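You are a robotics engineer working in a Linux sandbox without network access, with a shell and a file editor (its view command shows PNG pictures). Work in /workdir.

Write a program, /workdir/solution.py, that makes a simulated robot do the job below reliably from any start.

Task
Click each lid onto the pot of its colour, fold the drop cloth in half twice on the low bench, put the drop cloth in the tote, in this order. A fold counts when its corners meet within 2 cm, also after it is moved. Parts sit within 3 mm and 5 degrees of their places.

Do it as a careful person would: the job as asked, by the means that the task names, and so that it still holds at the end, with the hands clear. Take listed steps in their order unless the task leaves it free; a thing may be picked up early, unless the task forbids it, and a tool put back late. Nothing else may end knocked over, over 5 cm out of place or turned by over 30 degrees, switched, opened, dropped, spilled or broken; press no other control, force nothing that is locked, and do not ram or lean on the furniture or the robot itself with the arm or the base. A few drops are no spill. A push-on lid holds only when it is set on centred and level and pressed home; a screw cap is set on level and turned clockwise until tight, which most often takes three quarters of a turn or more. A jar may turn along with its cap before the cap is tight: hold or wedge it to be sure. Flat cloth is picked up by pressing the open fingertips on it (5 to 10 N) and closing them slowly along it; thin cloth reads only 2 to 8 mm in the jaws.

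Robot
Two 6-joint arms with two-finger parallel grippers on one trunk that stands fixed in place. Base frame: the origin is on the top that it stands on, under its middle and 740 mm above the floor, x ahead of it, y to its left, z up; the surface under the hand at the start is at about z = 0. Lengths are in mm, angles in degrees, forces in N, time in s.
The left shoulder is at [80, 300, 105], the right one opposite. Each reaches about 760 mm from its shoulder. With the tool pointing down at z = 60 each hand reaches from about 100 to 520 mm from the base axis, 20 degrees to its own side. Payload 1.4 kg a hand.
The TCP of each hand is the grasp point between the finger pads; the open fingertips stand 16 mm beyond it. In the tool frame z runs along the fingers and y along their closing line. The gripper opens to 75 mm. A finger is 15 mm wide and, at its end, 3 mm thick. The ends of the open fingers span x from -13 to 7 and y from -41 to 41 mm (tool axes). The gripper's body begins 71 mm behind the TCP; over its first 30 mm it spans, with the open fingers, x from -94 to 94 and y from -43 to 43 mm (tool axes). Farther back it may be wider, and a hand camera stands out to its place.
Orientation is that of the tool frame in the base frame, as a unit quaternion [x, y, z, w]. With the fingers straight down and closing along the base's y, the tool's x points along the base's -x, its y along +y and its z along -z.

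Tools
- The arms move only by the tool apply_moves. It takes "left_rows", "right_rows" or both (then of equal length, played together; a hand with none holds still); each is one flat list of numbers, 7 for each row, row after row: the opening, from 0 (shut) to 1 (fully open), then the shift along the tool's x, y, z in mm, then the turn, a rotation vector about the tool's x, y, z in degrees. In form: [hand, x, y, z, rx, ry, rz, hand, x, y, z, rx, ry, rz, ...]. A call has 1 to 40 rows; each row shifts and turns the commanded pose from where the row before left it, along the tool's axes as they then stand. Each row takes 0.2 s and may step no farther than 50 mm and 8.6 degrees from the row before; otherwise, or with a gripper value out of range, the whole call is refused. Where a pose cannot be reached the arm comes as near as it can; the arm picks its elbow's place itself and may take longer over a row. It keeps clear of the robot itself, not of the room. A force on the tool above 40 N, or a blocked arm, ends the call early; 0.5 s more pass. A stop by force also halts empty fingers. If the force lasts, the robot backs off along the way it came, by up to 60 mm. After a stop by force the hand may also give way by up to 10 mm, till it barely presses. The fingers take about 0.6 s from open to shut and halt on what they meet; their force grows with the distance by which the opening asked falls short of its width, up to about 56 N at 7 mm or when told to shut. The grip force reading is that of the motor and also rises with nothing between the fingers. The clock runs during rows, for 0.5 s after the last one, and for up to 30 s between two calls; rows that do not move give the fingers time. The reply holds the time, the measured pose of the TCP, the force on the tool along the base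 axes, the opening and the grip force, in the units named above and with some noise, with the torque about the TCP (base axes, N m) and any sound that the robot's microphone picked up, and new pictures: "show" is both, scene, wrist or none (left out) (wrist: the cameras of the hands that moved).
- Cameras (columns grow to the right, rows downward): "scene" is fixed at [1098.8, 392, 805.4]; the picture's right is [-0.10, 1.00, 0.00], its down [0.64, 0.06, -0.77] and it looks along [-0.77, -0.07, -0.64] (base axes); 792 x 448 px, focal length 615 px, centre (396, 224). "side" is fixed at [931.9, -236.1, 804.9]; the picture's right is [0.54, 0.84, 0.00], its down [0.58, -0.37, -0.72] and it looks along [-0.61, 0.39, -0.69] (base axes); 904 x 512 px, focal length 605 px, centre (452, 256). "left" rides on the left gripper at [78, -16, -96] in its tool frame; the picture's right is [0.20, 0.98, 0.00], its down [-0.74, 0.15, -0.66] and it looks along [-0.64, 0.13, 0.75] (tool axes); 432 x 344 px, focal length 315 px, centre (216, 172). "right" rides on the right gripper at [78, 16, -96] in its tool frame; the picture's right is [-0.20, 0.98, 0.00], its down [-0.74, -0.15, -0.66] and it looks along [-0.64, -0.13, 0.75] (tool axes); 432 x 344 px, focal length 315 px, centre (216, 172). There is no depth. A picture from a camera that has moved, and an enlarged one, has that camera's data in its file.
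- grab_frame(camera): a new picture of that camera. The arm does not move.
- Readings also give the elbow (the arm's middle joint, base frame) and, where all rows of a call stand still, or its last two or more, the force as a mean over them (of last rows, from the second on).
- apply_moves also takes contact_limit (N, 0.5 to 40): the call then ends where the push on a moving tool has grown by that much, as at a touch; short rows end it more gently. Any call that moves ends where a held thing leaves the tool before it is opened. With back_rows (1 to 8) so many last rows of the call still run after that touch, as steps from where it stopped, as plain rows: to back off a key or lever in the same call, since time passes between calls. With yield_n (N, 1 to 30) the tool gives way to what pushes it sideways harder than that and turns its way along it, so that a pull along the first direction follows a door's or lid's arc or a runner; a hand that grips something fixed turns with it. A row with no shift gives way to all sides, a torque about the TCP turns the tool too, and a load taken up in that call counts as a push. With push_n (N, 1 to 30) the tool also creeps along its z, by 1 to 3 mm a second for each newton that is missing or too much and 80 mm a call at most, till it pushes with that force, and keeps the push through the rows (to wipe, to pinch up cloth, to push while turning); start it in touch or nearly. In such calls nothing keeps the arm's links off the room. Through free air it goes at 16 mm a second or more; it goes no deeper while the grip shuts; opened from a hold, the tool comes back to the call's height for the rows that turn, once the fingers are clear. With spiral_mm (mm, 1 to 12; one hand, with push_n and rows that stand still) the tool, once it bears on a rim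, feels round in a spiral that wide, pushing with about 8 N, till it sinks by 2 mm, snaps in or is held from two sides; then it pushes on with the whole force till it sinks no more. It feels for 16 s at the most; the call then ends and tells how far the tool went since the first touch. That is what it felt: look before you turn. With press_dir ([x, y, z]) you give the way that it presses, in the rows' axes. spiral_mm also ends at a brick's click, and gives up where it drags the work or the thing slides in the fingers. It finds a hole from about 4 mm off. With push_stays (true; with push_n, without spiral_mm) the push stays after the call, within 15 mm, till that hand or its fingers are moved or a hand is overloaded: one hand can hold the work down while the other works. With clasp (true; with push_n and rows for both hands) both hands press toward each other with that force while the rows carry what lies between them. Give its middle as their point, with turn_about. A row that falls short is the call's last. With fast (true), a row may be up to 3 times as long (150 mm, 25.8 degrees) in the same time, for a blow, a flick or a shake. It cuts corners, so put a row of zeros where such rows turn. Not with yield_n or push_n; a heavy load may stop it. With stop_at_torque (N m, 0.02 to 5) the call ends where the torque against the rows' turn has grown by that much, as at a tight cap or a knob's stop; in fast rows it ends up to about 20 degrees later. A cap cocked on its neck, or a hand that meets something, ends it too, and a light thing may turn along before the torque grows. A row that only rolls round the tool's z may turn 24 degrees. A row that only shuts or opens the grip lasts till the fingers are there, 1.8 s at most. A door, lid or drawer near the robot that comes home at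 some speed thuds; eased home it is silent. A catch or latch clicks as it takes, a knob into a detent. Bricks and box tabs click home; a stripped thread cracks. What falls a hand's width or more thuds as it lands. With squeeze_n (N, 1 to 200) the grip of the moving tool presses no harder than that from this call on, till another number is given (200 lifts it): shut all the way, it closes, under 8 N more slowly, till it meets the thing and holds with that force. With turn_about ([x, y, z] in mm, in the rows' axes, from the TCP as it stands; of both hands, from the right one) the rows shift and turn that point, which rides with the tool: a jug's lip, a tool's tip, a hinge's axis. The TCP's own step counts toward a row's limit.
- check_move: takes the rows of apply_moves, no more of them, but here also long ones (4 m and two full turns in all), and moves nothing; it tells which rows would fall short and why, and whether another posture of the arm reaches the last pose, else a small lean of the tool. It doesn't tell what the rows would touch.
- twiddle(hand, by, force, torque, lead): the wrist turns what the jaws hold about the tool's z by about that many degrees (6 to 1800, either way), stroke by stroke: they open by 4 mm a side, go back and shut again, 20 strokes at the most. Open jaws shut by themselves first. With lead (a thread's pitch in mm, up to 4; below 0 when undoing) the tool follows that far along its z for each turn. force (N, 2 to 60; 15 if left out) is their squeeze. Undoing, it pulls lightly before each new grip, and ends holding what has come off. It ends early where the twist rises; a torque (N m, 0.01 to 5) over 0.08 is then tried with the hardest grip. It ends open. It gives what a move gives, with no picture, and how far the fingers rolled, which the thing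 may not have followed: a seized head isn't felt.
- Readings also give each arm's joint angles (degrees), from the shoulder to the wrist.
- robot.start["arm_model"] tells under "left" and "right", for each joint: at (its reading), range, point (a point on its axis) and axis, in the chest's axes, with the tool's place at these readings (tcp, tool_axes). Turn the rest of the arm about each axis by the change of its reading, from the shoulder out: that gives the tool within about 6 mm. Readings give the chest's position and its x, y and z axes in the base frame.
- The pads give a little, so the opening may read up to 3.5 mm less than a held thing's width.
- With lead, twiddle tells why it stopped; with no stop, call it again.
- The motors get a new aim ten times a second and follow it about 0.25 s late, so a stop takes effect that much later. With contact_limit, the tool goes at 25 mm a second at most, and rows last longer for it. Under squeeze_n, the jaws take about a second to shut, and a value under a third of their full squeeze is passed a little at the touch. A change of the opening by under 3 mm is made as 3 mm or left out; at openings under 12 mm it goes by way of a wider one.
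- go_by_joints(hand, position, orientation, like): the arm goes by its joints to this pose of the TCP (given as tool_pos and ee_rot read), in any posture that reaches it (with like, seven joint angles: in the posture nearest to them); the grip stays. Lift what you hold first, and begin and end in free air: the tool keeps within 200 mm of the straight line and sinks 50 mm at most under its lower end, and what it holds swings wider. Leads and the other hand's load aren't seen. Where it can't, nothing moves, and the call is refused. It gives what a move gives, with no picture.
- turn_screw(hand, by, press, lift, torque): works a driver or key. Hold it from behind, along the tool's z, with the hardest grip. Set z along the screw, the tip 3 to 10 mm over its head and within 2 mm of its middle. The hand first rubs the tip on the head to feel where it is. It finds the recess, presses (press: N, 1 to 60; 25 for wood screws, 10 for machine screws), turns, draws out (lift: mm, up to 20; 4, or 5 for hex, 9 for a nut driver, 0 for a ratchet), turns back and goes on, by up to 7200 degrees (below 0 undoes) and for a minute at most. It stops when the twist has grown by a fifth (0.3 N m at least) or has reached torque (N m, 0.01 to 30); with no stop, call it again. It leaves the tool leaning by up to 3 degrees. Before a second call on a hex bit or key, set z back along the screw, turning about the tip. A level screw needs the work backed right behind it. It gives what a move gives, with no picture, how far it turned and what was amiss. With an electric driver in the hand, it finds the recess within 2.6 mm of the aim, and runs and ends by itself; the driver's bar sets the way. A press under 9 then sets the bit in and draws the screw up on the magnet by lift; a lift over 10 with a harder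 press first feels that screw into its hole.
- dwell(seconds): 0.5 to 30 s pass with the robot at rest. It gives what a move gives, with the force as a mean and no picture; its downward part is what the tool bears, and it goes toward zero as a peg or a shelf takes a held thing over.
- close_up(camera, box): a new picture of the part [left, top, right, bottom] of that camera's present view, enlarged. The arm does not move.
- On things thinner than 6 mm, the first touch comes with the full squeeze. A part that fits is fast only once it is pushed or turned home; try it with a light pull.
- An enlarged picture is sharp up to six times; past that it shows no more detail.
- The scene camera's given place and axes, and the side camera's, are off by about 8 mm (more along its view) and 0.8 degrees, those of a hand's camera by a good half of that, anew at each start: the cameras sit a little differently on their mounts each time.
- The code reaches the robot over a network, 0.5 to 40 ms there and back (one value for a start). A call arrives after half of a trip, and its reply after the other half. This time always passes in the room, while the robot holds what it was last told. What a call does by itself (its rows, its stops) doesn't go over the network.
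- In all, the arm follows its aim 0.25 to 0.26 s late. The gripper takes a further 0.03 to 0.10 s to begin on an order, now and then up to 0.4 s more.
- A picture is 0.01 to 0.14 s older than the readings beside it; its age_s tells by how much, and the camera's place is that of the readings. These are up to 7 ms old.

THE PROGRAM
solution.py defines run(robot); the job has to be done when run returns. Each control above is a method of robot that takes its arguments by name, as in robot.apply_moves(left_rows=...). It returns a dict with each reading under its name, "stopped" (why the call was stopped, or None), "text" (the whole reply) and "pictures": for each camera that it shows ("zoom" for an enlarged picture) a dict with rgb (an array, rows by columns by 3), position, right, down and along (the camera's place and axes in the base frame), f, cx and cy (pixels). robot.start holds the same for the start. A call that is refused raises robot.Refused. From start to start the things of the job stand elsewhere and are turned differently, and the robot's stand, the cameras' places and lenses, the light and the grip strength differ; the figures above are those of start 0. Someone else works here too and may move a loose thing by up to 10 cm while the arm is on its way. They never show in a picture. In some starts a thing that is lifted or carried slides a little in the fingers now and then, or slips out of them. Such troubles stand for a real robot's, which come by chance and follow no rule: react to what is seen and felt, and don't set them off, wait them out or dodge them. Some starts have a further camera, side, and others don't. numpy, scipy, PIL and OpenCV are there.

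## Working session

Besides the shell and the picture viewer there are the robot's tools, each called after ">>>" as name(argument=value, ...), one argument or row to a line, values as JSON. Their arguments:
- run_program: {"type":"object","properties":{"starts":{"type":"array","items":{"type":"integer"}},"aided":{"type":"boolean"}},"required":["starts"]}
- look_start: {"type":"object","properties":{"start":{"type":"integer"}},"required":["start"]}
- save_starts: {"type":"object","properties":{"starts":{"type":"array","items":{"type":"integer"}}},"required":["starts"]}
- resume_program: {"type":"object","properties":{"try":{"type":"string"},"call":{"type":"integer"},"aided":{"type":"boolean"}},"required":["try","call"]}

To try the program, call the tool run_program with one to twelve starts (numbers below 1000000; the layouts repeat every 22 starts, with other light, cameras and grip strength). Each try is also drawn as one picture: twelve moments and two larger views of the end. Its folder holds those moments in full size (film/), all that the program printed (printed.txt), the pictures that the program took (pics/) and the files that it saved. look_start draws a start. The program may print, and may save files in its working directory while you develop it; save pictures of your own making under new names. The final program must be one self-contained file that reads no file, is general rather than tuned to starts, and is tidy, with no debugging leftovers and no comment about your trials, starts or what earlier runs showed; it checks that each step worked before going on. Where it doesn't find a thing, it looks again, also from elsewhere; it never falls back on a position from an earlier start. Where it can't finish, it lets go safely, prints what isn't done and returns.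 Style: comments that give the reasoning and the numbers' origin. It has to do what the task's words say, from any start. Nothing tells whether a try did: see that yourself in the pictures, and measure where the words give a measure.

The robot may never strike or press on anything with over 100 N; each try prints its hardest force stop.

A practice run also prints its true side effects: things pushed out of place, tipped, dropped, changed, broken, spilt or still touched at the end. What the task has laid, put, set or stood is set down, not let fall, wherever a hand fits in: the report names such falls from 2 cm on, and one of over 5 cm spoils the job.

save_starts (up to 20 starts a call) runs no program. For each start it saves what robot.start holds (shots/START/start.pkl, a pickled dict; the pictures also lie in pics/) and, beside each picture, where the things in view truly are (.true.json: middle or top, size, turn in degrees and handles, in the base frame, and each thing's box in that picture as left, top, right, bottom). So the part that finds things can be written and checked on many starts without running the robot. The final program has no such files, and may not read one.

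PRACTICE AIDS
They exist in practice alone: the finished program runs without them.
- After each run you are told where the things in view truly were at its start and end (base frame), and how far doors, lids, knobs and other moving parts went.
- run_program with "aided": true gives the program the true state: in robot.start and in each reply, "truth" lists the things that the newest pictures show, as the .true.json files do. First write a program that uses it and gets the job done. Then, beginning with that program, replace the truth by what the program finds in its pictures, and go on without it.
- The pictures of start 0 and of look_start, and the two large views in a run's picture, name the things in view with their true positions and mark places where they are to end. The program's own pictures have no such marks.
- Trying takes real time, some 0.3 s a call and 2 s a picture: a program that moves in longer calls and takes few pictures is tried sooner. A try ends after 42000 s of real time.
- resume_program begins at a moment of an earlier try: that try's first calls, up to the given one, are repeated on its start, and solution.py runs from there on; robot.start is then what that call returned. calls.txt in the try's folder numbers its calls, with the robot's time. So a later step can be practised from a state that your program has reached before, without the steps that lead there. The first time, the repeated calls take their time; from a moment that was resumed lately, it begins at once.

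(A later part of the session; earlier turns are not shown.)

```bash
cd /workdir; cat src/f_hands.py; cat src/g_chart.py
```

```text
# ----------------------------------------------------------------------------
# Handling cloth: where the fingertips go matters, the hand's attitude less
# ----------------------------------------------------------------------------

def posture(arm, tip, wish, seed, rounds=4):
    """Joint angles near the seed that bring the fingertips there, with the tool's axes as
    near to the wish as the joints' ranges let them be."""
    q = seed.copy()
    low, high = arm.ends(9 * DEG)
    high[2] = 45 * DEG  # bent further, the elbow brings the hand too near the arm's foot
    for _ in range(rounds):
        points, axes, tool = arm.chain(q)
        at = points[6] + tool @ TIP
        excess = np.clip(q, low, high) - q
        # Weights in mm per radian: attitude, joint ends, size of the step.
        slopes = np.vstack([np.cross(axes, at - points[:6]).T, 8 * axes.T,
                            np.diag(40.0 * (excess != 0)), 6 * np.eye(6)])
        misfit = np.r_[tip - at, 8 * to_rotvec(wish @ tool.T), 40 * excess, np.zeros(6)]
        step = np.linalg.lstsq(slopes, misfit, rcond=None)[0]
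        q += step / max(1, np.abs(step).max() / (4 * DEG))
    return q


def through(stops, count):
    """So many points on each leg of the way through these stops."""
    return np.vstack([np.linspace(a, b, count + 1)[1:] for a, b in zip(stops, stops[1:])])


def yaw_of(tool):
    """The yaw of tool_axes."""
    return heading(tool[..., 1]) - np.pi / 2


def shortfall(value, wanted, least):
    """A cost that grows as a value falls below what is wanted; endless below the least."""
    return np.where(value < least, np.inf, np.maximum(wanted - value, 0))


class Layer:
    """Cloth that lies anywhere on the bench up to this height."""

    def __init__(self, height):
        self.height = height

    def distance(self, points):
        return points[..., 2] - self.height


class Drape:
    """Cloth that hangs from a hand."""

    def __init__(self, tip):
        self.tip = tip

    def distance(self, points):
        return post_distance(points, self.tip, 45, self.tip[2] - 20)


class Hands(LidFitter):
    # -- planning -------------------------------------------------------------

    def from_front(self, points):
        """How far these places lie from the bench's front edge, 230 mm beyond the board's middle."""
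        return self.board_pose[0][0] + 230 - points[..., 0]

    def room(self, points):
        """How far these places lie from all that stands on the bench, and from its front edge."""
        # The board is 310 by 170 mm. What stands on it keeps 15 mm from its edge.
        middle, yaw = self.board_pose
        above, points = points[..., 2] > 25, at_height(points, 0)
        gaps = [box_distance(points, middle, yaw, [155, 85, 999]) + 15 * above,
                self.from_front(points), points[..., 0] + 60, norm(points) - 60]
        gaps += [box_distance(points, at_height(arm.base, 0), 0, [45, 105, 999])
                 for arm in self.arms]
        gaps += [norm(points - at_height(lid.place, 0)) - Lid.RADIUS for lid in self.lids.values()]
        if self.tote:
            gaps.append(box_distance(points, self.tote.place, heading(self.tote.axes[:, 0]),
                                     np.r_[Tote.HALF, 999]))
        return np.min(gaps, 0)

    def room_for_fingers(self, places, tools, opening):
        return np.minimum(*(self.room(places + side * (opening / 2 + 4) * tools[..., 1])
                            for side in (-1, 1)))

    @staticmethod
    def bulge(arm, tools, way, opening):
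        """How far the hand stands out beyond its fingertips in this direction."""
        spheres = arm.hand_bulk(opening)
        return ((unit(way)[..., None, :] @ tools)[..., 0, :] @ (spheres[:, :3] - TIP).T
                + spheres[:, 3]).max(-1)

    def strain_aloft(self, arm, tips):
        """The cost of holding the fingertips at these places (N, 3) in the air."""
        leans = np.arange(0, 121, 12)
        tools = tool_axes(heading(tips - arm.base)[:, None] + 0 * leans, leans * DEG)
        q = arm.for_tip(tips[:, None], tools)
        cost = shortfall(arm.room_in_joints(q) / DEG, 20, 8) / 2 + leans / 60
        q = q[np.arange(len(q)), cost.argmin(1)]
        return (cost.min(1) + shortfall(self.clearance(arm, q, 0), 45, 15) / 10
                + shortfall(norm((tips - arm.base)[:, :2]), 270, 205) / 20)

    def strain_at_bench(self, arm, places, yaws, spread=30, both_ways=False, opening=50,
                        fence=None, alone=False):
        """For each place the cost and the tool axes of the easiest way to touch it, facing
        within so many degrees of its yaw (or, both ways, of the opposite one). A fence is the
        way from there to where the other hand will be."""
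        places, yaws = np.atleast_2d(places), np.atleast_1d(yaws)
        single = len(places) == 1
        off, back, lean = grid(np.arange(-spread, spread + 1, 5 if single else 15),
                               np.arange(1 + both_ways), np.arange(-20, 41, 5 if single else 10))
        tools = tool_axes(yaws[:, None] + (off + 180 * back) * DEG, lean * DEG + 0 * yaws[:, None])
        q = np.array([arm.for_tip(places[:, None] + up * UP, tools) for up in (0, 45)])
        cost = shortfall(arm.room_in_joints(q).min(0) / DEG, 14, 4)
        cost += np.abs(lean - 8) / 8 + np.abs(off) / 5 + 4 * back
        cost += shortfall(self.room_for_fingers(places[:, None], tools, opening), 25, 10) / 3
        if fence is not None:
            fence = np.atleast_2d(fence)[:, None]
            cost += shortfall(norm(fence) / 2 - self.bulge(arm, tools, fence, opening), 32, 20) / 2
        rows, best = np.arange(len(places))[:, None], np.argsort(cost)[:, :150 if single else 5]
        q, cost = q[:, rows, best], cost[rows, best]
        cost += shortfall(self.clearance(arm, q[0], opening, touch=30), 25, 4) / 3
        if single and not alone:
            cost += shortfall(self.gap_between(arm, q).min(0), 35, 8) / 3
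        return cost.min(1), tools[rows[:, 0], best[rows[:, 0], cost.argmin(1)]]

    def plan_touch(self, arm, place, yaw, **options):
        cost, tools = self.strain_at_bench(arm, place, yaw, **options)
        if np.isinf(cost[0]):
            raise Trouble(f"the cloth lies out of the {arm.name} hand's reach")
        return tools[0]

    # -- moving ---------------------------------------------------------------

    def tip_path(self, arm, tips, wish=None):
        """A joint path along these fingertip places. The attitude goes over to a new wish,
        and as the hand rises to fingers that point outward, which reach highest."""
        # The wrist cannot hold the hand up right in front of its own foot.
        out = (tips - arm.base) * [1, 1, 0]
        tips = tips + unit(out) * np.maximum(np.minimum(215, 120 + tips[:, 2] / 2) - norm(out), 0)[:, None]
        old, arm.wish = arm.wish, arm.wish if wish is None else wish
        lows = pose_line((UP, old), (UP, arm.wish), len(tips) + 1)[1][1:]
        highs = tool_axes(heading(tips - arm.base), 70 * DEG + 0 * tips[:, 2])
        share = np.clip((tips[:, 2:] - 130) / 380, 0, 1)
        path = [arm.q]
        for tip, axes in zip(tips, lows @ from_rotvec(to_rotvec(lows.swapaxes(1, 2) @ highs) * share)):
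            path.append(posture(arm, tip, axes, path[-1]))
        place, tool = arm.forward(np.array(path[1:]))
        if norm(place + tool @ TIP - tips).max() > 15:
            raise Trouble(f"the {arm.name} arm cannot reach")

    def carry(self, ways, wishes=None, speed=150.0, rest=0, ease=(2, 3)):
        """Moves these arms' fingertips together through their stops."""
        paths = {arm: self.tip_path(arm, through([arm.tip, *stops], max(4, 48 // len(stops))),
                                    (wishes or {}).get(arm)) for arm, stops in ways.items()}
        arm = next(iter(paths))
        note('carry', {a.name: ways[a][-1] for a in ways}, 'gap', self.gap_between(arm, paths[arm], paths.get(self.other(arm))).min(), 'clear', [int(self.clearance(a, paths[a], touch=60).min()) for a in paths])
        if not self.follow(paths, speed, rest, ease):
            raise Trouble(f"the cloth was not carried through: {self.stop}")

    def among(self, cloth, move):
        """Makes a free move that also keeps off the cloth."""
        things, self.things = self.things, self.things + cloth
        try:
            return move()
        finally:
            self.things = things

    def look_at(self, arm, target, yaw, cloth, distance=270):
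        """A picture of a place from about that far, as steep as can be, facing about this way;
        None if the camera cannot get there."""
        off, lean, far = grid(np.arange(-90, 91, 15), np.arange(-25, 46, 10),
                              np.arange(220, 461, 40))
        tools, mount = tool_axes(yaw + off * DEG, lean * DEG), self.mounts[arm]
        sight = tools @ (mount.ray(mount.size * [0.5, 0.28]) @ mount.tool)
        q = arm.inverse(target - far[:, None] * sight - tools @ mount.mount[0], tools)
        cost = np.abs(off) / 12 + np.abs(far - distance) / 30 + 12 * (1 + sight[:, 2])
        cost += shortfall(arm.room_in_joints(q) / DEG, 12, 4)

        def go():
            free = np.flatnonzero(self.is_free(arm, q, 20))
            for k in free[np.argsort(cost[free])][:8]:
                path = self.route(arm, q[k])
                if path is not None and self.follow({arm: path}, 260):
                    return self.hand_shot(arm)
            return None

        return self.among(cloth, go)

    def squeeze_on(self, arm, place, tool, force=7.0):
        """From just above: presses the open fingertips on the cloth and shuts them slowly."""
        self.straight(arm, place + 7 * UP - tool @ TIP, tool, speed=50, rest=1)
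        self.settle(arm, place + 6 * UP, 3, 3)
        self.dip(arm, arm.tip[2] - place[2])
        rest = arm.aim
        self.bear(arm, -force * UP, rest)
        note('pressed', arm.tip - place, self.reply[arm.name + '_force'], 'level', np.arcsin(arm.pose[1][2, 1]) / DEG)
        # The press reads 14 N at most. More means that a finger stands on something.
        if self.reply[arm.name + "_force"][2] > 18:
            self.bear(arm, 0 * UP, rest, 2)
            return False
        # Under squeeze_n the jaws shut slowly, and then keep squeezing as the cloth gives.
        # Rows that stand quite still would each wait for the fingers.
        stir = np.outer(np.arange(8) % 2, np.eye(6)[5]) * 0.3 * DEG
        if not self.send({arm: arm.aim + stir}, {arm: np.zeros(8)}, squeeze_n=50):
            self.bear(arm, -force * UP, rest)
            self.send({arm: [arm.aim] * 2}, squeeze_n=50)
        self.bear(arm, 0 * UP, rest, 2)
        arm.wish = tool
        note('shut', arm.tip - place, arm.opening, arm.squeeze)
        return arm.opening >= 0.6  # empty jaws read 0, a single layer about 1.5 mm


# ----------------------------------------------------------------------------
# Seeing the cloth on the bench
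# ----------------------------------------------------------------------------

HEM = 9.0  # a dark stitch line runs this far inside each edge


class Corner:
    """A corner of the cloth's outline; inward is the heading of its bisector."""

    def __init__(self, place, inward):
        self.place, self.inward = at_height(place, 1.0), inward
        self.angle = 90 * DEG
        self.straight = 0.0  # the share of the worse edge that lies on a line
        self.hems = np.zeros(2)  # how dark the stitch lines are, right and left

    def edge(self, side):
        """The way along the right (-1) or left (1) edge, and the way out over it."""
        way = self.inward + side * self.angle / 2
        return along(way), along(way + side * np.pi / 2)

    @property
    def square(self):
        return abs(self.angle - 90 * DEG) < 14 * DEG and self.straight > 0.6

    @property
    def flat(self):
        """Only a true corner that lies about flat shows the stitch line along both edges."""
        return self.hems.min() > 0.012 and 55 < self.angle / DEG < 115 and self.straight > 0.45

    @property
    def likely(self):
        """Worth a closer look; from afar the stitches are faint."""
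        return self.flat or self.square and (self.hems.min() > 0 or self.hems.max() > 0.03)

    def __repr__(self):
        return 'Corner(%s in %.0f angle %.0f straight %.2f hems %s)' % (self.place[:2], self.inward / DEG, self.angle / DEG, self.straight, self.hems * 100)


class Chart:
    """A square of the bench as seen from above, drawn from one picture."""

    def __init__(self, shot, centre, half, room, step=1.0, z=1.0):
        self.shot, self.step = shot, step
        count = len(np.arange(-half, half + 1, step))
        self.places = square_round(centre, half, step, z).reshape(count, count, 3)
        # Things up to the pots' and the tote's height may stand in the line of sight.
        way = shot.place - self.places
        self.seen = shot.sees(self.places)
        for up in (0, 30, 62):
            self.seen &= room(self.places + way * up / way[..., 2:]) > 4
        blur = max(0.6, 0.5 * step / shot.mm_per_pixel(centre))
        rgb = cv2.GaussianBlur(shot.rgb.astype(np.float32), (0, 0), blur)
        red, self.light, blue = (np.log(shot.sample(rgb[..., c], self.places) + 6) for c in range(3))
        # Cloth that faces up is about 0.25 paler than the wood. The weight of red is the one
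        # at which the warm sun and its shadows cancel.
        self.pale = blue - 0.75 * red
        self.pale -= self.level_of_wood()
        self.cloth = np.clip((self.pale - 0.05) / 0.12, 0, 1) * self.seen

    def level_of_wood(self):
        """A plane through the commonest low values; sheen and lens shade tilt it."""
        if self.seen.sum() < 200:
            return 0.0
        offsets = (self.places - self.places.mean((0, 1)))[..., :2] / 100
        terms = np.dstack([offsets, np.ones(self.seen.shape)])
        level = np.percentile(self.pale[self.seen], 30)
        for _ in range(5):
            wood = self.seen & (np.abs(self.pale - level) < 0.08)
            a = terms[wood]
            level = terms @ np.linalg.solve(a.T @ a + np.diag([0.03, 0.03, 1e-6]) * (len(a) + 1),
                                            a.T @ self.pale[wood])
        return level

    def at(self, image, points):
        index = (np.asarray(points) - self.places[0, 0]) / self.step
        return map_coordinates(image, [index[..., 0], index[..., 1]], float, order=1)

    def corner_fits(self, places, headings, length=40):
        """How well right angles at these places, facing these ways, part cloth from wood."""
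        fits = []
        for way in headings:
            sides = []
            for side in (-1, 1):
                ahead, out = Corner(UP, way).edge(side)
                inner = np.arange(7, length, 4)[:, None] * ahead - 3.5 * out
                outer = np.arange(-9, length, 4)[:, None] * ahead + 4 * out
                inside, outside = (self.at(self.cloth, places[:, None] + strip).mean(1)
                                   for strip in (inner, outer))
                unseen = 1 - self.at(self.seen, places[:, None] + outer).mean(1)
                sides.append(inside - outside - 0.6 * unseen)
            fits.append(np.minimum(*sides))
        return np.array(fits)

    def stack(self, expected, reach):
        """The outline's corner where several layers lie on each other, or None."""
        places = square_round(expected.place, reach, 1.5, 1.0)
        headings = expected.inward + np.arange(-21, 22, 3) * DEG
        fits = self.corner_fits(places, headings, 56)
        way, k = np.nonzero(fits > fits.max() - 0.06)
        corner = Corner(places[k].mean(0), headings[way].mean())
        for k, side in enumerate((-1, 1)):
            corner.hems[k] = self.stitches(corner, side, np.arange(5, 24, 0.5)).max()
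        note('stack', fits.max(), corner, 'expected', expected.place)
        return corner if fits.max() > 0.45 else None

    def corners(self, near, reach, inward, spread):
        """The corners within reach of a place that face about this way, the best first."""
        rim = cv2.morphologyEx((self.cloth > 0.5).astype(np.uint8), cv2.MORPH_GRADIENT,
                               np.ones((5, 5), np.uint8)) > 0
        rim &= self.seen & (norm((self.places - near)[..., :2]) < reach)
        every = max(1, round(2 / self.step))
        places = self.places[::every, ::every][rim[::every, ::every]]
        headings = inward + np.arange(-spread, spread + DEG, 8 * DEG)
        fits = self.corner_fits(places, headings)
        found = []
        while fits.size and fits.max() > 0.45 and len(found) < 4:
            way, k = np.unravel_index(fits.argmax(), fits.shape)
            found.append(self.refine(Corner(places[k], headings[way])))
            fits[:, norm(places - places[k]) < 22] = 0
        return sorted(found, key=lambda c: (c.flat, c.square), reverse=True)

    def refine(self, corner):
        """Lays the corner's two edges on the steepest steps from cloth to wood."""
        lengths = np.arange(5, 46, 1.5)
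        for reach in (6, 3):
            steps = np.arange(-reach - 2, reach + 2.1, 0.5)
            lines, shares = [], []
            for side in (-1, 1):
                ahead, out = corner.edge(side)
                points = corner.place + lengths[:, None, None] * ahead + steps[:, None] * out
                pale = self.at(self.pale, points)
                drop = pale[:, :-6] - pale[:, 6:]
                found = steps[3:-3][drop.argmax(1)]
                seen = self.at(self.seen, points).min(1) > 0.9
                sharp = seen & (drop.max(1) > 0.06)
                weights, line = sharp.astype(float), np.zeros(2)
                terms = np.c_[np.ones(len(lengths)), lengths / 25]
                for _ in range(4):
                    weighted = terms.T * weights
                    line = np.linalg.solve(weighted @ terms + 0.02 * np.eye(2), weighted @ found)
                    weights = sharp / (1 + (found - terms @ line) ** 2)
                shares.append((weights > 0.35).sum() / max(seen.sum(), 14))
                lines.append((corner.place + line[0] * out, unit(ahead + line[1] / 25 * out)))
            (a, right), (b, left) = lines
            shift = np.linalg.solve(np.c_[right[:2], -left[:2]], (b - a)[:2])[0]
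            corner.place, corner.inward = a + shift * right, heading(right + left)
            corner.angle, corner.straight = np.arccos(right @ left), min(shares)
        for k, side in enumerate((-1, 1)):
            corner.hems[k] = self.stitches(corner, side, HEM + np.arange(-2, 2.1, 0.5)).max()
        return corner

    def stitches(self, corner, side, insets):
        """How much darker than their two sides lines at these insets from an edge are."""
        ahead, out = corner.edge(side)
        points = (corner.place + np.arange(12, 46, 1.5)[:, None, None] * ahead
                  - insets[:, None] * out)
        apart = max(2.0, 2.2 * self.shot.mm_per_pixel(corner.place)) * out
        middle, *sides = (self.at(self.light, points + k * apart) for k in (0, -1, 1))
        seen = self.at(self.seen, points).min(1) > 0.9
        if seen.sum() < 6:
            return 0 * insets
        return np.median((np.minimum(*sides) - middle)[seen], axis=0)

    def top_corner(self, corner, reach=45):
        """Where layers lie on each other at this corner: the place of the top one's corner, or
        None. Its stitch lines make the innermost dark angle."""
        apart = max(2.0, 2.2 * self.shot.mm_per_pixel(corner.place))
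        apexes = square_round(corner.place + HEM * np.sqrt(2) * along(corner.inward), reach, 1.0, 1.0)
        headings = corner.inward + np.arange(-18, 19, 3) * DEG
        fits = []
        for way in headings:
            sides = []
            for side in (-1, 1):
                ahead, out = Corner(corner.place, way).edge(side)
                middle, *flanks = (self.at(self.light, self.places + k * apart * out) for k in (0, -1, 1))
                darkness = (np.minimum(*flanks) - middle) * self.seen
                line = apexes[:, None] + np.arange(2, 34, 2.0)[:, None] * ahead
                sides.append(np.percentile(self.at(darkness, line), 30, axis=1))
            fits.append(np.minimum(*sides))
        fits = np.array(fits)
        way, k = np.nonzero(fits > max(0.012, 0.4 * fits.max()))
        if not len(k):
            return None
        inner = apexes[k] @ along(corner.inward)
        best = np.where(inner > inner.max() - 4, fits[way, k], 0).argmax()
        note('top', fits.max() * 100, fits[way[best], k[best]] * 100, (headings[way[best]] - corner.inward) / DEG)
        return apexes[k[best]] - HEM * np.sqrt(2) * along(headings[way[best]])

    def disc(self, radius):
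        return cv2.getStructuringElement(cv2.MORPH_ELLIPSE, (2 * round(radius / self.step) + 1,) * 2)

    def silhouette(self):
        """Where crumpled cloth hides the wood, and where that can be told. Its shaded sides
        are not pale, but sharp edges enclose them. The wood's grain runs along y."""
        smooth = cv2.GaussianBlur(self.pale, (0, 0), 1.5 / self.step)
        slope_x, slope_y = np.gradient(smooth, self.step)
        slope = np.hypot(0.5 * slope_x, slope_y)
        sure = cv2.erode(self.seen.astype(np.uint8), self.disc(5)) > 0
        grain = np.median(slope[sure]) if sure.any() else 0
        mask = sure & ((slope > max(0.012, 5 * grain)) | (smooth > 0.13))
        mask = cv2.morphologyEx(mask.astype(np.uint8), cv2.MORPH_CLOSE, self.disc(6))
        mask = cv2.erode(binary_fill_holes(mask).astype(np.uint8), self.disc(2))
        return cv2.morphologyEx(mask, cv2.MORPH_OPEN, self.disc(4)), sure


def cloth_places(charts):
    """The largest patch that most of these charts show as cloth. What stands high above the
    bench falls on other places in each view, and is voted out."""
    masks, sure = np.array([chart.silhouette() for chart in charts]).swapaxes(0, 1)
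    cloth = (masks & sure).sum(0) > 0.6 * sure.sum(0)
    labels = cv2.connectedComponents(cv2.dilate(cloth.astype(np.uint8), charts[0].disc(8)))[1]
    largest = np.bincount(labels[cloth], minlength=1).argmax()
    return charts[0].places[cloth & (labels == largest)]
```

```bash
cd /workdir; cat src/b_motion.py; cat dev/devtools.py exp/util.py
```

```text
# ----------------------------------------------------------------------------
# Moving the arms
# ----------------------------------------------------------------------------

ROW_SHIFT, ROW_TURN = 49.0, 8.4 * DEG  # just under what apply_moves allows


def joint_line(q0, q1):
    steps = int(np.abs(q1 - q0).max() / (1.5 * DEG)) + 2
    return np.linspace(q0, q1, steps)


def pose_line(pose0, pose1, steps=None):
    """Places and tool axes on the straight way between two poses."""
    (p0, r0), (p1, r1) = pose0, pose1
    rotvec = to_rotvec(r0.T @ r1)
    steps = steps or int(max(norm(p1 - p0) / 5, norm(rotvec) / (1.5 * DEG))) + 2
    t = np.linspace(0, 1, steps)[:, None]
    return p0 + (p1 - p0) * t, r0 @ from_rotvec(rotvec * t)


def box_distance(points, centre, yaw, half):
    local = np.abs((points - centre) @ turn(2, yaw)) - half
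    return norm(np.maximum(local, 0)) + np.minimum(local.max(-1), 0)


def post_distance(points, centre, radius, top):
    """Distance to an upright cylinder that stands on the bench."""
    out = norm(points[..., :2] - centre[:2]) - radius
    up = points[..., 2] - top
    return np.hypot(np.maximum(out, 0), np.maximum(up, 0)) + np.minimum(np.maximum(out, up), 0)


class Mover:
    """Plays paths of true joint angles, and knows what the arms may run into."""

    def __init__(self, robot):
        self.robot = robot
        self.reply = robot.start
        self.left, self.right = Arm("left", robot.start), Arm("right", robot.start)
        self.arms = (self.left, self.right)
        self.things = []  # each has a method distance(points)
        self.sounds = ""
        self.stop = None  # why the last move was cut short

    def other(self, arm):
        return self.right if arm is self.left else self.left

    # -- clearance ------------------------------------------------------------

    def clearance(self, arm, q, opening=None, ignore=(), touch=0.0):
        """The arm's least gap to the things, the bench and the robot's fixed parts. The
        fingertips' gap to the bench counts as wider by touch."""
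        q = np.nan_to_num(q)
        centres, radii = arm.bulk(q, opening)
        gap = centres[..., 2] + touch * (radii < 6)
        for thing in self.things:
            if thing not in ignore:
                gap = np.minimum(gap, thing.distance(centres))
        # The trunk is a post on a foot. A higher bench with bottles stands behind it. The
        # radii include the 25 mm or so by which check_move keeps off the robot's own parts.
        origin = np.zeros(3)
        gap = np.minimum(gap, post_distance(centres, origin, 85, 115))
        gap = np.minimum(gap, post_distance(centres, origin, 50, 1500))
        gap = np.minimum(gap, centres[..., 0] + 140)
        gap = np.minimum(gap, post_distance(centres, self.other(arm).base, 75, 170))
        own = post_distance(centres[..., LINK_SPHERES:, :], arm.base, 78, 170)
        upper = norm(centres[..., LINK_SPHERES:, None, :] - centres[..., None, 1:4, :])
        own = np.minimum(own, upper.min(-1) - 62)
        # The two spheres at the shoulder never leave the arm's own foot.
        return np.minimum((gap - radii)[..., 2:].min(-1), (own - radii[LINK_SPHERES:]).min(-1))

    def gap_between(self, arm, q, q_other=None):
        """The least gap between this arm at q and the other one."""
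        other = self.other(arm)
        a, ra = arm.bulk(np.nan_to_num(q))
        b, rb = other.bulk(other.q if q_other is None else np.nan_to_num(q_other))
        keep = (ra > 8) | (ra < 2)  # the fingers' middles add nothing here
        d = norm(a[..., keep, None, :] - b[..., None, keep, :]) - ra[keep, None] - rb[keep]
        return d.min((-1, -2)) - 30  # the robot refuses to bring its arms nearer

    def is_free(self, arm, q, gap=15.0, **options):
        q = np.asarray(q)
        free = np.atleast_1d(arm.room_in_joints(q) > 2.5 * DEG)
        q = np.atleast_2d(q)
        if free.any():
            free[free] = self.clearance(arm, q[free], **options) > gap
        if free.any():
            free[free] = self.gap_between(arm, q[free]) > 15
        return free

    # -- playing rows ---------------------------------------------------------

    def send(self, aims, grips=None, **options):
        """Takes each arm's aims, one a row. False if the robot stopped on the way."""
        count = len(next(iter(aims.values())))
        poses = {arm: arm.forward(np.vstack([arm.aim, aims[arm]])) for arm in aims}
        rows = {arm: [] for arm in aims}
        stride = 3 if options.get("fast") else 1
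        for k in range(count):
            steps = {arm: (p[k + 1] - p[k], to_rotvec(r[k].T @ r[k + 1]))
                     for arm, (p, r) in poses.items()}
            parts = int(max(max(norm(shift) / ROW_SHIFT, norm(rotvec) / ROW_TURN)
                            for shift, rotvec in steps.values()) / stride) + 1
            for arm, (shift, rotvec) in steps.items():
                if grips and arm in grips:
                    arm.grip = float(np.clip(grips[arm][k], 0, 1))
                for i in range(parts):
                    axes = poses[arm][1][k] @ from_rotvec(rotvec * i / parts)
                    rows[arm].append([arm.grip, *(shift @ axes / parts), *(rotvec / parts / DEG)])
        for first in range(0, len(next(iter(rows.values()))), 40):
            try:
                self.take(self.robot.apply_moves(**options, **{
                    arm.name + "_rows": np.round(rows[arm][first:first + 40], 4).ravel().tolist()
                    for arm in rows}))
                short = "out of reach" in self.reply["text"]
                self.stop = self.reply["stopped"] or ("out of reach" if short else None)
            except self.robot.Refused as refusal:
                self.stop = str(refusal)
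                note('refused', refusal)
            if self.stop:
                for arm in aims:
                    self.reset_aim(arm)
                return False
        for arm in aims:
            arm.aim = np.array(aims[arm][-1])
        return True

    def reset_aim(self, arm):
        """After a stop the robot's own aim is unknown. Going to where the hand is sets it."""
        try:
            self.take(self.robot.go_by_joints(
                hand=arm.name, position=self.reply[arm.name + "_tool_pos"],
                orientation=self.reply[arm.name + "_ee_rot"]))
        except self.robot.Refused:
            pass
        arm.aim, arm.lead = arm.reading.copy(), np.zeros(6)

    def take(self, reply):
        self.reply = reply
        self.sounds += " ".join(line for line in reply["text"].split("\n") if "heard" in line)
        for arm in self.arms:
            arm.read(reply)

    def follow(self, paths, speed=180.0, rest=0, ease=(2, 3)):
        """Plays paths of true joint angles (of equal length) together, at this speed of
        the TCP in mm/s, easing in and out over so many rows. Each joint's aim leads by its
        friction."""
        cost = 0
        for arm, path in paths.items():
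            if arm.room_in_joints(path).min() < min(arm.room_in_joints(arm.q), 0) - 0.5 * DEG:
                raise Trouble(f"the {arm.name} arm cannot reach")
            place, tool = arm.forward(path)
            angle = norm(to_rotvec(np.swapaxes(tool[:-1], 1, 2) @ tool[1:]))
            angle = np.maximum(angle, np.abs(np.diff(path, axis=0)).max(1) / 1.5)
            cost = np.maximum(cost, np.maximum(norm(np.diff(place, axis=0)) / (0.2 * speed),
                                               angle / (DEG * np.clip(speed / 25, 3, 7.5))))
        cost = np.r_[0, np.cumsum(cost + 1e-9)]
        rows = np.arange(1, int(cost[-1] + sum(ease) / 2) + 1)
        pace = np.minimum(1, np.minimum(rows / ease[0], rows[::-1] / ease[1]))
        marks = np.cumsum(pace) / pace.sum() * cost[-1]
        aims = {}
        for arm, path in paths.items():
            wanted = arm.read_angles(np.stack([np.interp(marks, cost, j) for j in path.T], 1))
            trail = arm.friction(wanted)
            trail[:, 0] += BACKLASH
            now = arm.reading - [arm.slack, 0, 0, 0, 0, 0]
            # What friction does not explain of the present lag is sag; it holds nearby.
            sag = np.clip(arm.aim - arm.reading - arm.lead, -1.5 * DEG, 1.5 * DEG)
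            leads = []
            for step, most in zip(np.diff(np.vstack([now, wanted]), axis=0), trail):
                # The lead builds up over the first half degree of a joint's travel.
                arm.lead = np.clip(arm.lead + 4 * step, -most, most)
                arm.slack = np.clip(arm.slack + 4 * step[0], -BACKLASH, BACKLASH)
                leads.append(arm.lead)
            fade = np.exp(-norm(wanted - now) / (40 * DEG))[:, None]
            aims[arm] = np.clip(wanted + leads + sag * fade, arm.low, arm.high)
            aims[arm] = np.vstack([aims[arm]] + [aims[arm][-1]] * rest)
        return self.send(aims)

    def wait(self, arm, rows=2):
        return self.send({arm: [arm.aim] * rows})

    def set_jaws(self, openings, rows=1):
        """Brings the jaws of these arms to these widths in so many rows."""
        grips = {arm: np.linspace(arm.grip, width / JAW, rows + 1)[1:]
                 for arm, width in openings.items()}
        return self.send({arm: [arm.aim] * rows for arm in openings}, grips)

    def straight(self, arm, place, tool=None, speed=120.0, rest=0):
        pose = arm.pose
        line = pose_line(pose, (place, pose[1] if tool is None else tool))
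        return self.follow({arm: arm.inverse(*line)}, speed, rest)

    def nudge(self, arm, shift):
        """A small, exact shift of the fingertips by the three big joints. A joint that turns
        back must first wind its spring through the friction; that is done in parts, so that
        it does not overshoot."""
        step = np.linalg.solve(arm.jacobian(arm.q, arm.tip)[:, :3], shift)
        step[np.abs(step) < 0.04 * DEG] = 0
        way, most = np.sign(step), arm.friction(arm.q)[:3] + [BACKLASH, 0, 0]
        wound = way * arm.lead[:3] / most
        lead = np.where(way == 0, arm.lead[:3], way * most * np.clip(wound + 0.25, 0.25, 1))
        start, before = arm.aim, arm.reading
        aim = start + np.r_[0.9 * step + lead - arm.lead[:3], 0, 0, 0]
        played = self.send({arm: [start + (aim - start) * t for t in (0.5, 0.85, 1, 1)]})
        moved = (arm.reading - before)[:3]
        slack = np.clip(arm.slack + moved[0], -BACKLASH, BACKLASH)
        moved[0] -= slack - arm.slack
        arm.slack = slack
        arm.lead[:3] = np.where(way * moved > 0.05 * DEG, way * most,
                                np.clip(lead + 0.9 * step, -most, most))
        return played

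    def settle(self, arm, tip, tolerance=1.5, tries=4):
        for _ in range(tries):
            error = tip - arm.tip
            pushing = norm(self.reply[arm.name + "_force"]) > 12
            if norm(error) < tolerance or pushing or not self.nudge(arm, error):
                break

    def bear(self, arm, force, rest_aim, rows=3):
        """Winds the joints' springs so that the fingertips push with just this force. A
        plain shift of the soft arm into the work would also drag it sideways."""
        aim = rest_aim + arm.jacobian(arm.q, arm.tip).T @ force / STIFFNESS
        return self.send({arm: np.linspace(arm.aim, aim, rows + 1)[1:]})

    # -- free travel ----------------------------------------------------------

    def route(self, arm, goal):
        """A clear path to the goal: the straight one in the joints, or over postures
        with the hand raised and drawn in."""
        start = arm.q

        def wide_enough(gaps, way):
            """25 mm, or near an end of the way as much as is there."""
            ends = np.minimum(gaps[0] + 0.1 * way, max(gaps[-1], 4) + 0.1 * (way[-1] - way))
            return np.all(gaps > np.minimum(25, ends - 4))

        def raised(q, shoulder, elbow):
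            pitch = min(-8 * DEG, q[1:4].sum() - (shoulder + elbow) * DEG)
            return np.r_[q[0], shoulder * DEG, elbow * DEG, pitch, 0.5 * q[4], q[5]]

        def lifted(q, by):
            return q - np.array([0, by, by, -by / 2, 0, 0]) * DEG

        options = [[]]
        for by in (6, 12, 20):
            options += [[lifted((start + goal) / 2, by)], [lifted(start, by), lifted(goal, by)]]
        for posture in ((0, -15), (-20, 0), (-35, 15)):
            high = [raised(start, *posture), raised(goal, *posture)]
            options += [high, [lifted(start, 8), *high, lifted(goal, 8)]]
        for vias in options:
            stops = [start, *(np.clip(via, *arm.ends(6 * DEG)) for via in vias), goal]
            path = np.vstack([joint_line(a, b) for a, b in zip(stops, stops[1:])])
            way = np.r_[0, np.cumsum(norm(np.diff(arm.forward(path)[0], axis=0)))]
            if (wide_enough(self.clearance(arm, path), way)
                    and wide_enough(self.gap_between(arm, path), way)):
                return path
        return None

    def travel(self, arm, goal, speed=240.0, rest=0):
        for _ in range(2):
            path = self.route(arm, goal)
            if path is None:
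                raise Trouble(f"no clear way for the {arm.name} arm")
            if self.follow({arm: path}, speed, rest):
                return
        raise Trouble(f"the {arm.name} arm was stopped: {self.stop}")
import pickle, time, traceback, sys, os
np.set_printoptions(precision=1, suppress=True, linewidth=170)
_take = Mover.take
def take(self, reply):
    _take(self, reply)
    extra = [l for l in reply['text'].split('\n') if not any(l.startswith(a) for a in ('clock', 'stops so far', 'left_', 'right_', 'chest', 'left joints', 'right joints', 'pics/', 'picture', 'Picture'))]
    if (extra or reply['stopped']) and not os.environ.get('QUIET'): note('   !', reply['clock'], reply['stopped'], [e[:150] for e in extra])
Mover.take = take
def slim(r):
    return dict(r, pictures={c: dict(p, rgb=int(p['rgb'].sum(dtype=np.int64))) for c, p in r.get('pictures', {}).items()})
class Recorder:
    def __init__(s, robot):
        s._r = robot; s.start = robot.start; s.Refused = robot.Refused; s.n = 0
        s._f = open('replies.pkl', 'wb'); pickle.dump(('start', {}, slim(robot.start)), s._f); s.truth = robot.start.get('truth')
    def __getattr__(s, name):
        def call(**k):
            r = getattr(s._r, name)(**k); s.n += 1; CALLS[0] = s.n
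            pickle.dump((name, k, slim(r)), s._f); s._f.flush()
            if r.get('truth'): s.truth = r['truth']
            return r
        return call
def run(robot):
    main(robot if type(robot).__name__ == 'Replay' else Recorder(robot))
LOG = []
def note(*a):
    line = ' '.join('%.2f' % x if isinstance(x, float) else str(x) for x in a)
    if os.environ.get('QUIET'): return
    if os.path.basename(os.getcwd()) == 'dev': print(line)
    else: open('notes.txt', 'a').write('%d: %s\n' % (CALLS[0], line))
CALLS = [0]
class _P(pickle.Pickler):
    def persistent_id(s, o):
        if isinstance(o, type) and globals().get(o.__name__) is o and o.__module__ == _P.__module__: return o.__name__
        if isinstance(o, Recorder): return 'robot'
def save(m, name='state'):
    m.sightings = []
    for s in [*m.wide.values(), *m.mounts.values()]: s.__dict__.pop('scores', None); s.__dict__.pop('tints', None)
    _P(open(name + '.pkl', 'wb')).dump(m.__dict__); print('saved', name, 'after own call', CALLS[0])
def load(robot, run, kind, name='state'):
    import glob
    class U(pickle.Unpickler):
        def persistent_load(s, n): return robot if n == 'robot' else globals()[n]
    d = U(open(glob.glob('/workdir/runs/%s*/%s.pkl' % (run, name))[0], 'rb')).load()
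    m = kind.__new__(kind); m.__dict__.update(d); return m
def cloth(m, text=''):
    t = [t for t in m.robot.truth if t['name'] == 'drop cloth']
    if not t: print(text, 'cloth not in view'); return None
    c = np.array(t[0]['own_corners']); print(text, 't=%.0f' % m.reply['clock'], c.astype(int).tolist(), 'sides', norm(c - np.roll(c, -1, 0)), 'open', t[0]['lies_open'], 'top', t[0]['top_z']); return c
def peek(m, text='', box=None):
    n = 'side' if 'side' in m.wide else 'scene'
    m.robot.grab_frame(camera=n); return cloth(m, text)
def keep(m, shot, tag=''):
    if os.path.basename(os.getcwd()) == 'dev' or not m.robot.truth: return
    t = [t for t in m.robot.truth if t['name'] == 'drop cloth']
    d = dict(rgb=shot.rgb, place=shot.place, axes=shot.axes, f=shot.f, centre=shot.centre, hidden=np.packbits(shot.hidden > 0), hand=isinstance(shot, HandShot), tag=tag, call=CALLS[0],
             corners=np.array(t[0]['own_corners']) if t else None, middle=t[0]['centre'] if t else None)
    pickle.dump(d, open('kept.pkl', 'ab'))
def V(*a): return np.array(a,float)
def truth_corners(m): return np.array([t for t in m.robot.truth if t['name']=='drop cloth'][0]['own_corners'])
def see(m,text):
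    if not m.robot.truth: return note('##',text,'t=%.0f'%m.reply['clock'])
    t=[]
    for s in m.fixed_shots():
        keep(m,s,text);t=[t for t in m.robot.truth if t['name']=='drop cloth'] or t
    if not t: note('##',text,'not in view');return
    c=np.array(t[0]['own_corners'])
    note('##',text,'t=%.0f'%m.reply['clock'],c.astype(int).tolist(),'sides',norm(c-np.roll(c,-1,0)).astype(int),[(a.name[0],int(norm(c-a.tip).argmin()),int(norm(c-a.tip).min()),a.opening,'F' if a.hold.fit else 'N' if a.hold.neat else 'r') for a in m.arms if a.hold])
```

```bash
cd /workdir; cat src/a_core.py; cat dev/ks.py dev/zf.py dev/nt.sh dev/ov.sh
```

```text
import itertools
from contextlib import suppress
from functools import cached_property

import cv2
import numpy as np
from scipy.ndimage import binary_fill_holes, map_coordinates
from scipy.spatial.transform import Rotation

# ----------------------------------------------------------------------------
# Geometry (mm and radians; base frame, the bench top is z = 0)
# ----------------------------------------------------------------------------

DEG = np.pi / 180
UP = np.array([0.0, 0.0, 1.0])
DOWN = np.diag([-1.0, 1.0, -1.0])  # tool axes: fingers down, closing along y


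class Trouble(Exception):
    """A step has not worked; the text says why."""


def unit(v):
    v = np.asarray(v, float)
    return v / np.maximum(np.linalg.norm(v, axis=-1, keepdims=True), 1e-9)


def norm(v):
    return np.linalg.norm(v, axis=-1)


def turn(axis, angle):
    """Rotation matrices about coordinate axis 0, 1 or 2."""
    angle = np.asarray(angle, float)
    i, j = (axis + 1) % 3, (axis + 2) % 3
    m = np.zeros(angle.shape + (3, 3))
    m[..., axis, axis] = 1
    m[..., i, i] = m[..., j, j] = np.cos(angle)
    m[..., j, i] = np.sin(angle)
    m[..., i, j] = -np.sin(angle)
    return m


def from_rotvec(v):
    return Rotation.from_rotvec(v).as_matrix()


def to_rotvec(m):
    return Rotation.from_matrix(m).as_rotvec()


def heading(v):
    v = np.asarray(v, float)
    return np.arctan2(v[..., 1], v[..., 0])


def along(angle):
    """Level unit vectors with these headings."""
    angle = np.asarray(angle, float)
    return np.stack([np.cos(angle), np.sin(angle), 0 * angle], -1)


def wrap(angle):
    return (angle + np.pi) % (2 * np.pi) - np.pi


def at_height(p, z):
    p = np.asarray(p, float)
    return np.stack([p[..., 0], p[..., 1], z + 0 * p[..., 0]], -1)


def tool_axes(yaw, lean=0.0, swing=0.0):
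    """The hand turned by yaw about the vertical, its tips leant ahead about the
    closing line and swung sideways."""
    return turn(2, yaw) @ turn(1, -np.asarray(lean, float)) @ turn(0, swing) @ DOWN


def grid(*axes):
    return [a.ravel() for a in np.meshgrid(*axes, indexing="ij")]


def box_corners(centre, half):
    signs = np.array(list(itertools.product((-1, 1), repeat=3)))
    return np.asarray(centre, float) + signs * half


class Unknown:
    """Numbers for the pictures to settle: what is expected, and how far off they may be."""

    def __init__(self, give, expected=0.0):
        self.give = np.array(give, float)
        self.expected = np.zeros(len(give)) + expected
        self.value = self.expected.copy()


class View:
    """A picture with its pinhole camera; axes has the rows right, down, along."""

    def __init__(self, picture):
        self.rgb = picture["rgb"]
        self.size = np.array(self.rgb.shape[1::-1])
        self.f = picture["f"]
        self.centre = np.array([picture["cx"], picture["cy"]]) - 0.5
        u, _, v = np.linalg.svd([picture["right"], picture["down"], picture["along"]])
        self.told = np.array(picture["position"], float), u @ v
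        self.place, self.axes = self.told

    def pixel(self, points):
        q = (np.asarray(points, float) - self.place) @ self.axes.T
        return self.centre + self.f * q[..., :2] / np.maximum(q[..., 2:], 1.0)

    def ray(self, pixels):
        xy = (np.asarray(pixels, float) - self.centre) / self.f
        return unit(np.concatenate([xy, np.ones_like(xy[..., :1])], -1) @ self.axes)

    def on_level(self, pixels, z):
        d = self.ray(pixels)
        return self.place + d * ((z - self.place[2]) / np.minimum(d[..., 2], -1e-3))[..., None]

    def shows(self, points, border=2):
        u = self.pixel(points)
        return np.all((u > border) & (u < self.size - 1 - border), -1)

    def sample(self, image, points):
        """The image's values at these places in the room, 0 outside the picture."""
        u = self.pixel(points)
        return map_coordinates(image, [u[..., 1], u[..., 0]], order=1)

    def mm_per_pixel(self, point):
        return norm(point - self.place) / self.f


# ----------------------------------------------------------------------------
# One arm: kinematics, the error of its readings, its bulk
# ----------------------------------------------------------------------------

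# Link sizes from robot.start["arm_model"]. The six angles are base yaw, shoulder,
# elbow, wrist pitch, wrist swing and roll, all 0 with the upper arm upright and
# the fingers down.
SHOULDER_OUT, UPPER_ARM, FOREARM, WRIST_DROP = 20.0, 264.0, np.array([245.0, 0, 60]), 74.0
WRIST_TO_TCP = np.array([44.0, 0, 166.3])
TIP = np.array([3.0, 0, 16])  # middle of the fingers' ends, tool axes
JAW = 75.0
# Joint springs in N mm per radian, from motor torque over lag when pressing.
STIFFNESS = np.array([80.0, 80, 80, 10, 10, 10]) * 1000
BACKLASH = 0.25 * DEG  # of the base joint, behind its encoder
USUAL_POSTURE = np.array([0, 22, -10, -12, 0, 0]) * DEG


class Arm:
    def __init__(self, name, reply):
        self.name = name
        self.side = 1 if name == "left" else -1
        yaw = sorted([148 * self.side, -173 * self.side])
        # The elbow is kept 19 degrees short of straight, where the arm is singular.
        self.low = np.array([yaw[0], -88, -57, -178, -88, -118]) * DEG
        self.high = np.array([yaw[1], 118, 85, -2, 88, 118]) * DEG
        # Found by the survey: joint offsets (6), their slopes over the angle (6), the shift (3)
        # and turn (3) of the camera on its mount, and the TCP's error in the usual posture (3).
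        # That error is small however large the offsets are, so they shift the base against it.
        self.errors = Unknown(np.repeat([3 * DEG, 0.7 * DEG, 5, 0.5 * DEG, 5], [6, 6, 3, 3, 3]))
        self.lever = np.zeros((3, 6))
        self.lever = self.jacobian(USUAL_POSTURE, self.forward(USUAL_POSTURE)[0])
        self.blur = 6.0  # how far the fingers may be from where its camera expects them
        self.local = np.zeros(6)  # what the latest close look adds to the error model
        self.slack = 0.0
        self.read(reply)
        self.aim = self.reading.copy()  # what the motors are told
        self.lead = np.zeros(6)  # the part of the aim that only overcomes friction
        self.grip = min(self.opening / JAW, 1.0)
        self.wish = DOWN  # the tool's axes while it carries cloth, as far as the joints allow
        self.hold = None  # how it holds the cloth
        self.dropped = self.base  # where it last let go of the cloth

    @property
    def drift(self):
        return self.errors.value[18:] - self.lever @ self.errors.value[:6]

    @property
    def base(self):
        return self.drift + [60, 300 * self.side, 105]

    def read(self, reply):
        place = reply[self.name + "_tool_pos"] + self.drift
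        axes = Rotation.from_quat(reply[self.name + "_ee_rot"]).as_matrix()
        self.reading = self.inverse(place, axes, clip=True)
        self.opening = reply[self.name + "_opening"]
        self.squeeze = reply[self.name + "_gripper_force"]

    def chain(self, q):
        """Points on the six joints and the TCP, the joints' axes, and the tool's axes."""
        q = np.asarray(q, float)
        r1 = turn(2, q[..., 0])
        r2 = r1 @ turn(1, q[..., 1])
        r3 = r2 @ turn(1, q[..., 2])
        r4 = r3 @ turn(1, q[..., 3])
        r5 = r4 @ turn(0, q[..., 4])
        tool = r5 @ turn(2, q[..., 5]) @ DOWN
        base = self.base
        shoulder = base + SHOULDER_OUT * r1[..., 0]
        elbow = shoulder + UPPER_ARM * r2[..., 2]
        pitch = elbow + r3 @ FOREARM
        wrist = pitch - WRIST_DROP * r4[..., 2]
        points = [base + 0 * wrist, shoulder, elbow, pitch, wrist, wrist,
                  wrist + tool @ WRIST_TO_TCP]
        axes = [r1[..., 2], r1[..., 1], r1[..., 1], r1[..., 1], r4[..., 0], r5[..., 2]]
        return np.stack(points, -2), np.stack(axes, -2), tool

    def forward(self, q):
        points, _, tool = self.chain(q)
        return points[..., 6, :], tool

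    def inverse(self, place, tool, clip=False):
        """Joint angles, elbow up, for TCP poses; NaN where the arm is too short."""
        wrist = place - tool @ WRIST_TO_TCP - self.base
        yaw = heading(wrist)
        m = turn(2, -yaw) @ tool @ DOWN
        pitch = np.arctan2(m[..., 0, 2], m[..., 2, 2])
        out = norm(wrist[..., :2]) - SHOULDER_OUT + WRIST_DROP * np.sin(pitch)
        up = wrist[..., 2] + WRIST_DROP * np.cos(pitch)
        fore = norm(FOREARM)
        cos = (out ** 2 + up ** 2 - UPPER_ARM ** 2 - fore ** 2) / (2 * UPPER_ARM * fore)
        bend = np.arccos(np.clip(cos, -1, 1))
        if not clip:
            bend = np.where(np.abs(cos) > 1, np.nan, bend)
        shoulder = np.arctan2(out, up) - np.arctan2(fore * np.sin(bend),
                                                    UPPER_ARM + fore * np.cos(bend))
        elbow = bend - np.arctan2(FOREARM[0], FOREARM[2])
        return np.stack([yaw, shoulder, elbow, pitch - shoulder - elbow,
                         np.arcsin(np.clip(-m[..., 1, 2], -1, 1)),
                         np.arctan2(m[..., 1, 0], m[..., 1, 1])], -1)

    def for_tip(self, tip, tool):
        return self.inverse(tip - tool @ TIP, tool)

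    def true_angles(self, reading):
        offset, slope = self.errors.value[:12].reshape(2, 6)
        return reading + offset + slope * (reading - USUAL_POSTURE)

    def read_angles(self, q):
        offset, slope = self.errors.value[:12].reshape(2, 6)
        return (q - self.local - offset + slope * USUAL_POSTURE) / (1 + slope)

    @property
    def q(self):
        """Where the links truly are."""
        return self.true_angles(self.reading) + self.local - [self.slack, 0, 0, 0, 0, 0]

    @property
    def pose(self):
        return self.forward(self.q)

    @property
    def tip(self):
        place, tool = self.pose
        return place + tool @ TIP

    def ends(self, margin):
        """The lowest and the highest true angles that leave the joints this margin."""
        return self.true_angles(self.low + margin), self.true_angles(self.high - margin)

    def room_in_joints(self, q):
        """The least angle to a joint's end; negative where q is out of reach."""
        reading = self.read_angles(q)
        room = np.minimum(reading - self.low, self.high - reading).min(-1)
        return np.where(np.isnan(room), -1.0, room)

    def friction(self, q):
        """How far each joint trails a slow aim. Measured by moving to and fro: the
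        shoulder's share grows with the arm's reach, as its load does."""
        reach = norm((self.chain(q)[0][..., 3, :] - self.base)[..., :2])
        trail = np.zeros(np.shape(q)) + [0.2, 0, 0.8, 0.8, 0.9, 0.8]
        trail[..., 1] = np.clip(reach / 500 + 0.3, 0.5, 1.4)
        return trail * DEG

    def jacobian(self, q, point):
        points, axes, _ = self.chain(q)
        return np.cross(axes, point - points[:6]).T

    def hand_bulk(self, opening):
        """Spheres (x, y, z, radius; tool axes) that fill fingers, body and camera."""
        spheres = [(78, -16 * self.side, -100, 17), (40, -8 * self.side, -110, 10),
                   (-44, 0, -105, 34), (-44, 0, -150, 34)]
        for sign in (-1, 1):
            # A finger is a wedge: (z, its two edges in x, its thickness).
            for z, back, front, thick in ((14.5, 0, 5, 3), (6, -6, 5, 5), (-4, -13, 4, 7),
                                          (-18, -23, 2, 11), (-35, -36, -2, 18),
                                          (-55, -62, -8, 26)):
                for x in (back, front):
                    spheres.append((x, sign * (opening + thick) / 2, z, thick / 2))
            spheres += [(x, sign * y, -80, 13) for x in (-80, -45, -10)
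                        for y in (20, max(40, opening / 2 + 22))]
        return np.array(spheres, float)

    def bulk(self, q, opening=None):
        """Centres and radii of spheres that fill the arm; the links' come first."""
        points, axes, tool = self.chain(q)
        shoulder, elbow, pitch, wrist = (points[..., i, :] for i in (1, 2, 3, 4))
        links = [shoulder + (elbow - shoulder) * t for t in (0, 0.25, 0.5, 0.75, 1)]
        links += [elbow + (pitch - elbow) * t for t in (0.25, 0.5, 0.75, 1)]
        links += [wrist, wrist + 50 * axes[..., 4, :]]
        hand = self.hand_bulk(self.grip * JAW if opening is None else opening)
        placed = points[..., 6:, :] + hand[:, :3] @ np.swapaxes(tool, -1, -2)
        radii = np.r_[50, 40, 40, 42, 52, 45, 42, 42, 48, 36, 36, hand[:, 3]]
        return np.concatenate([np.stack(links, -2), placed], -2), radii


LINK_SPHERES = 11
# The spheres of Arm.bulk in convex groups: links, the hand's body, then the two fingers.
ARM_PARTS = [np.r_[0:5], np.r_[4:9], np.r_[8:11], np.r_[9:11, 13:15, 27:33, 45:51],
             np.r_[11:13], np.r_[15:27], np.r_[33:45]]

"""ks.py RUN regex cols [width]: kept shots whose 'name tag H|F' matches; fixed ones cropped round the cloth"""
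from kept import *
import re
cols=int(sys.argv[3]);W=int(sys.argv[4]) if len(sys.argv)>4 else 1700//cols
ims=[]
for s in shots(sys.argv[1]):
    t='%s %s %s'%(s.name,s.tag,'H' if s.hand else 'F')
    if not re.search(sys.argv[2],t): continue
    im=s.rgb
    if not s.hand and s.corners is not None:
        P=np.vstack([s.corners,[s.middle],2*np.array(s.middle)-s.corners]);u=s.pixel(P);c=(u.min(0)+u.max(0))/2;h=max(np.ptp(u[:,0])/2,np.ptp(u[:,1])/2/.8)+90/s.mm_per_pixel(P.mean(0));k=W/2/h
        im=cv2.warpAffine(im,np.array([[k,0,W/2-k*c[0]],[0,k,W*.4-k*c[1]]]),(W,int(W*.8)),flags=cv2.INTER_CUBIC)
    else: im=cv2.resize(im,(W,int(W*im.shape[0]/im.shape[1])),interpolation=cv2.INTER_AREA)[:int(W*.8)].copy()
    ims.append(label(im,t[4:-2]))
print(len(ims));sheet(ims,cols,'/workdir/view/a.png')
"""zf.py RUN regex cols [half px]: hand shots zoomed on the fingertips, true corners drawn"""
from kept import *
import re
cols=int(sys.argv[3]);half=float(sys.argv[4]) if len(sys.argv)>4 else 70;W=1680//cols
ims=[]
for s in shots(sys.argv[1]):
    t='%s %s'%(s.name,s.tag)
    if not s.hand or not re.search(sys.argv[2],t): continue
    c=np.array([216,110]);z=W/2/half
    im=cv2.warpAffine(s.rgb,np.array([[z,0,W/2-z*c[0]],[0,z,W/2-z*c[1]]]),(W,W),flags=cv2.INTER_CUBIC)
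    if s.corners is not None:
      u=s.pixel(np.array(s.corners,float))
      for j in range(4):
        p=tuple(map(int,np.clip((u[j]-c)*z+W/2,-99,999)));cv2.circle(im,p,3,(255,0,0),1);cv2.putText(im,str(j),(p[0]+4,p[1]),0,.4,(255,0,0),1)
    ims.append(label(im,t[4:]))
print(len(ims));sheet(ims,cols,'/workdir/view/a.png')
# nt.sh RUN regex
for d in /workdir/runs/$1*; do echo "== ${d##*/}"; grep -E "$2" $d/notes.txt | cut -c1-${3:-230}; done
for d in runs/$1_*; do echo "== ${d##*/}: $(grep -E '##|TROUBLE' $d/notes.txt | grep -v -E '## (flaps|trouble|hang|half)' | sed -E 's/^([0-9]+): ## /\1 /; s/ t=[0-9]+ \[\[.*\]\] sides \[[^]]*\]//; s/\(.([lr]).,\s*([0-9]), ([0-9]+), [0-9.]+, .([FNr]).\)/\1\2\4/g; s/[][,]//g; s/: TROUBLE/ !!/' | cut -c1-70 | tr '\n' '|')"; done
```

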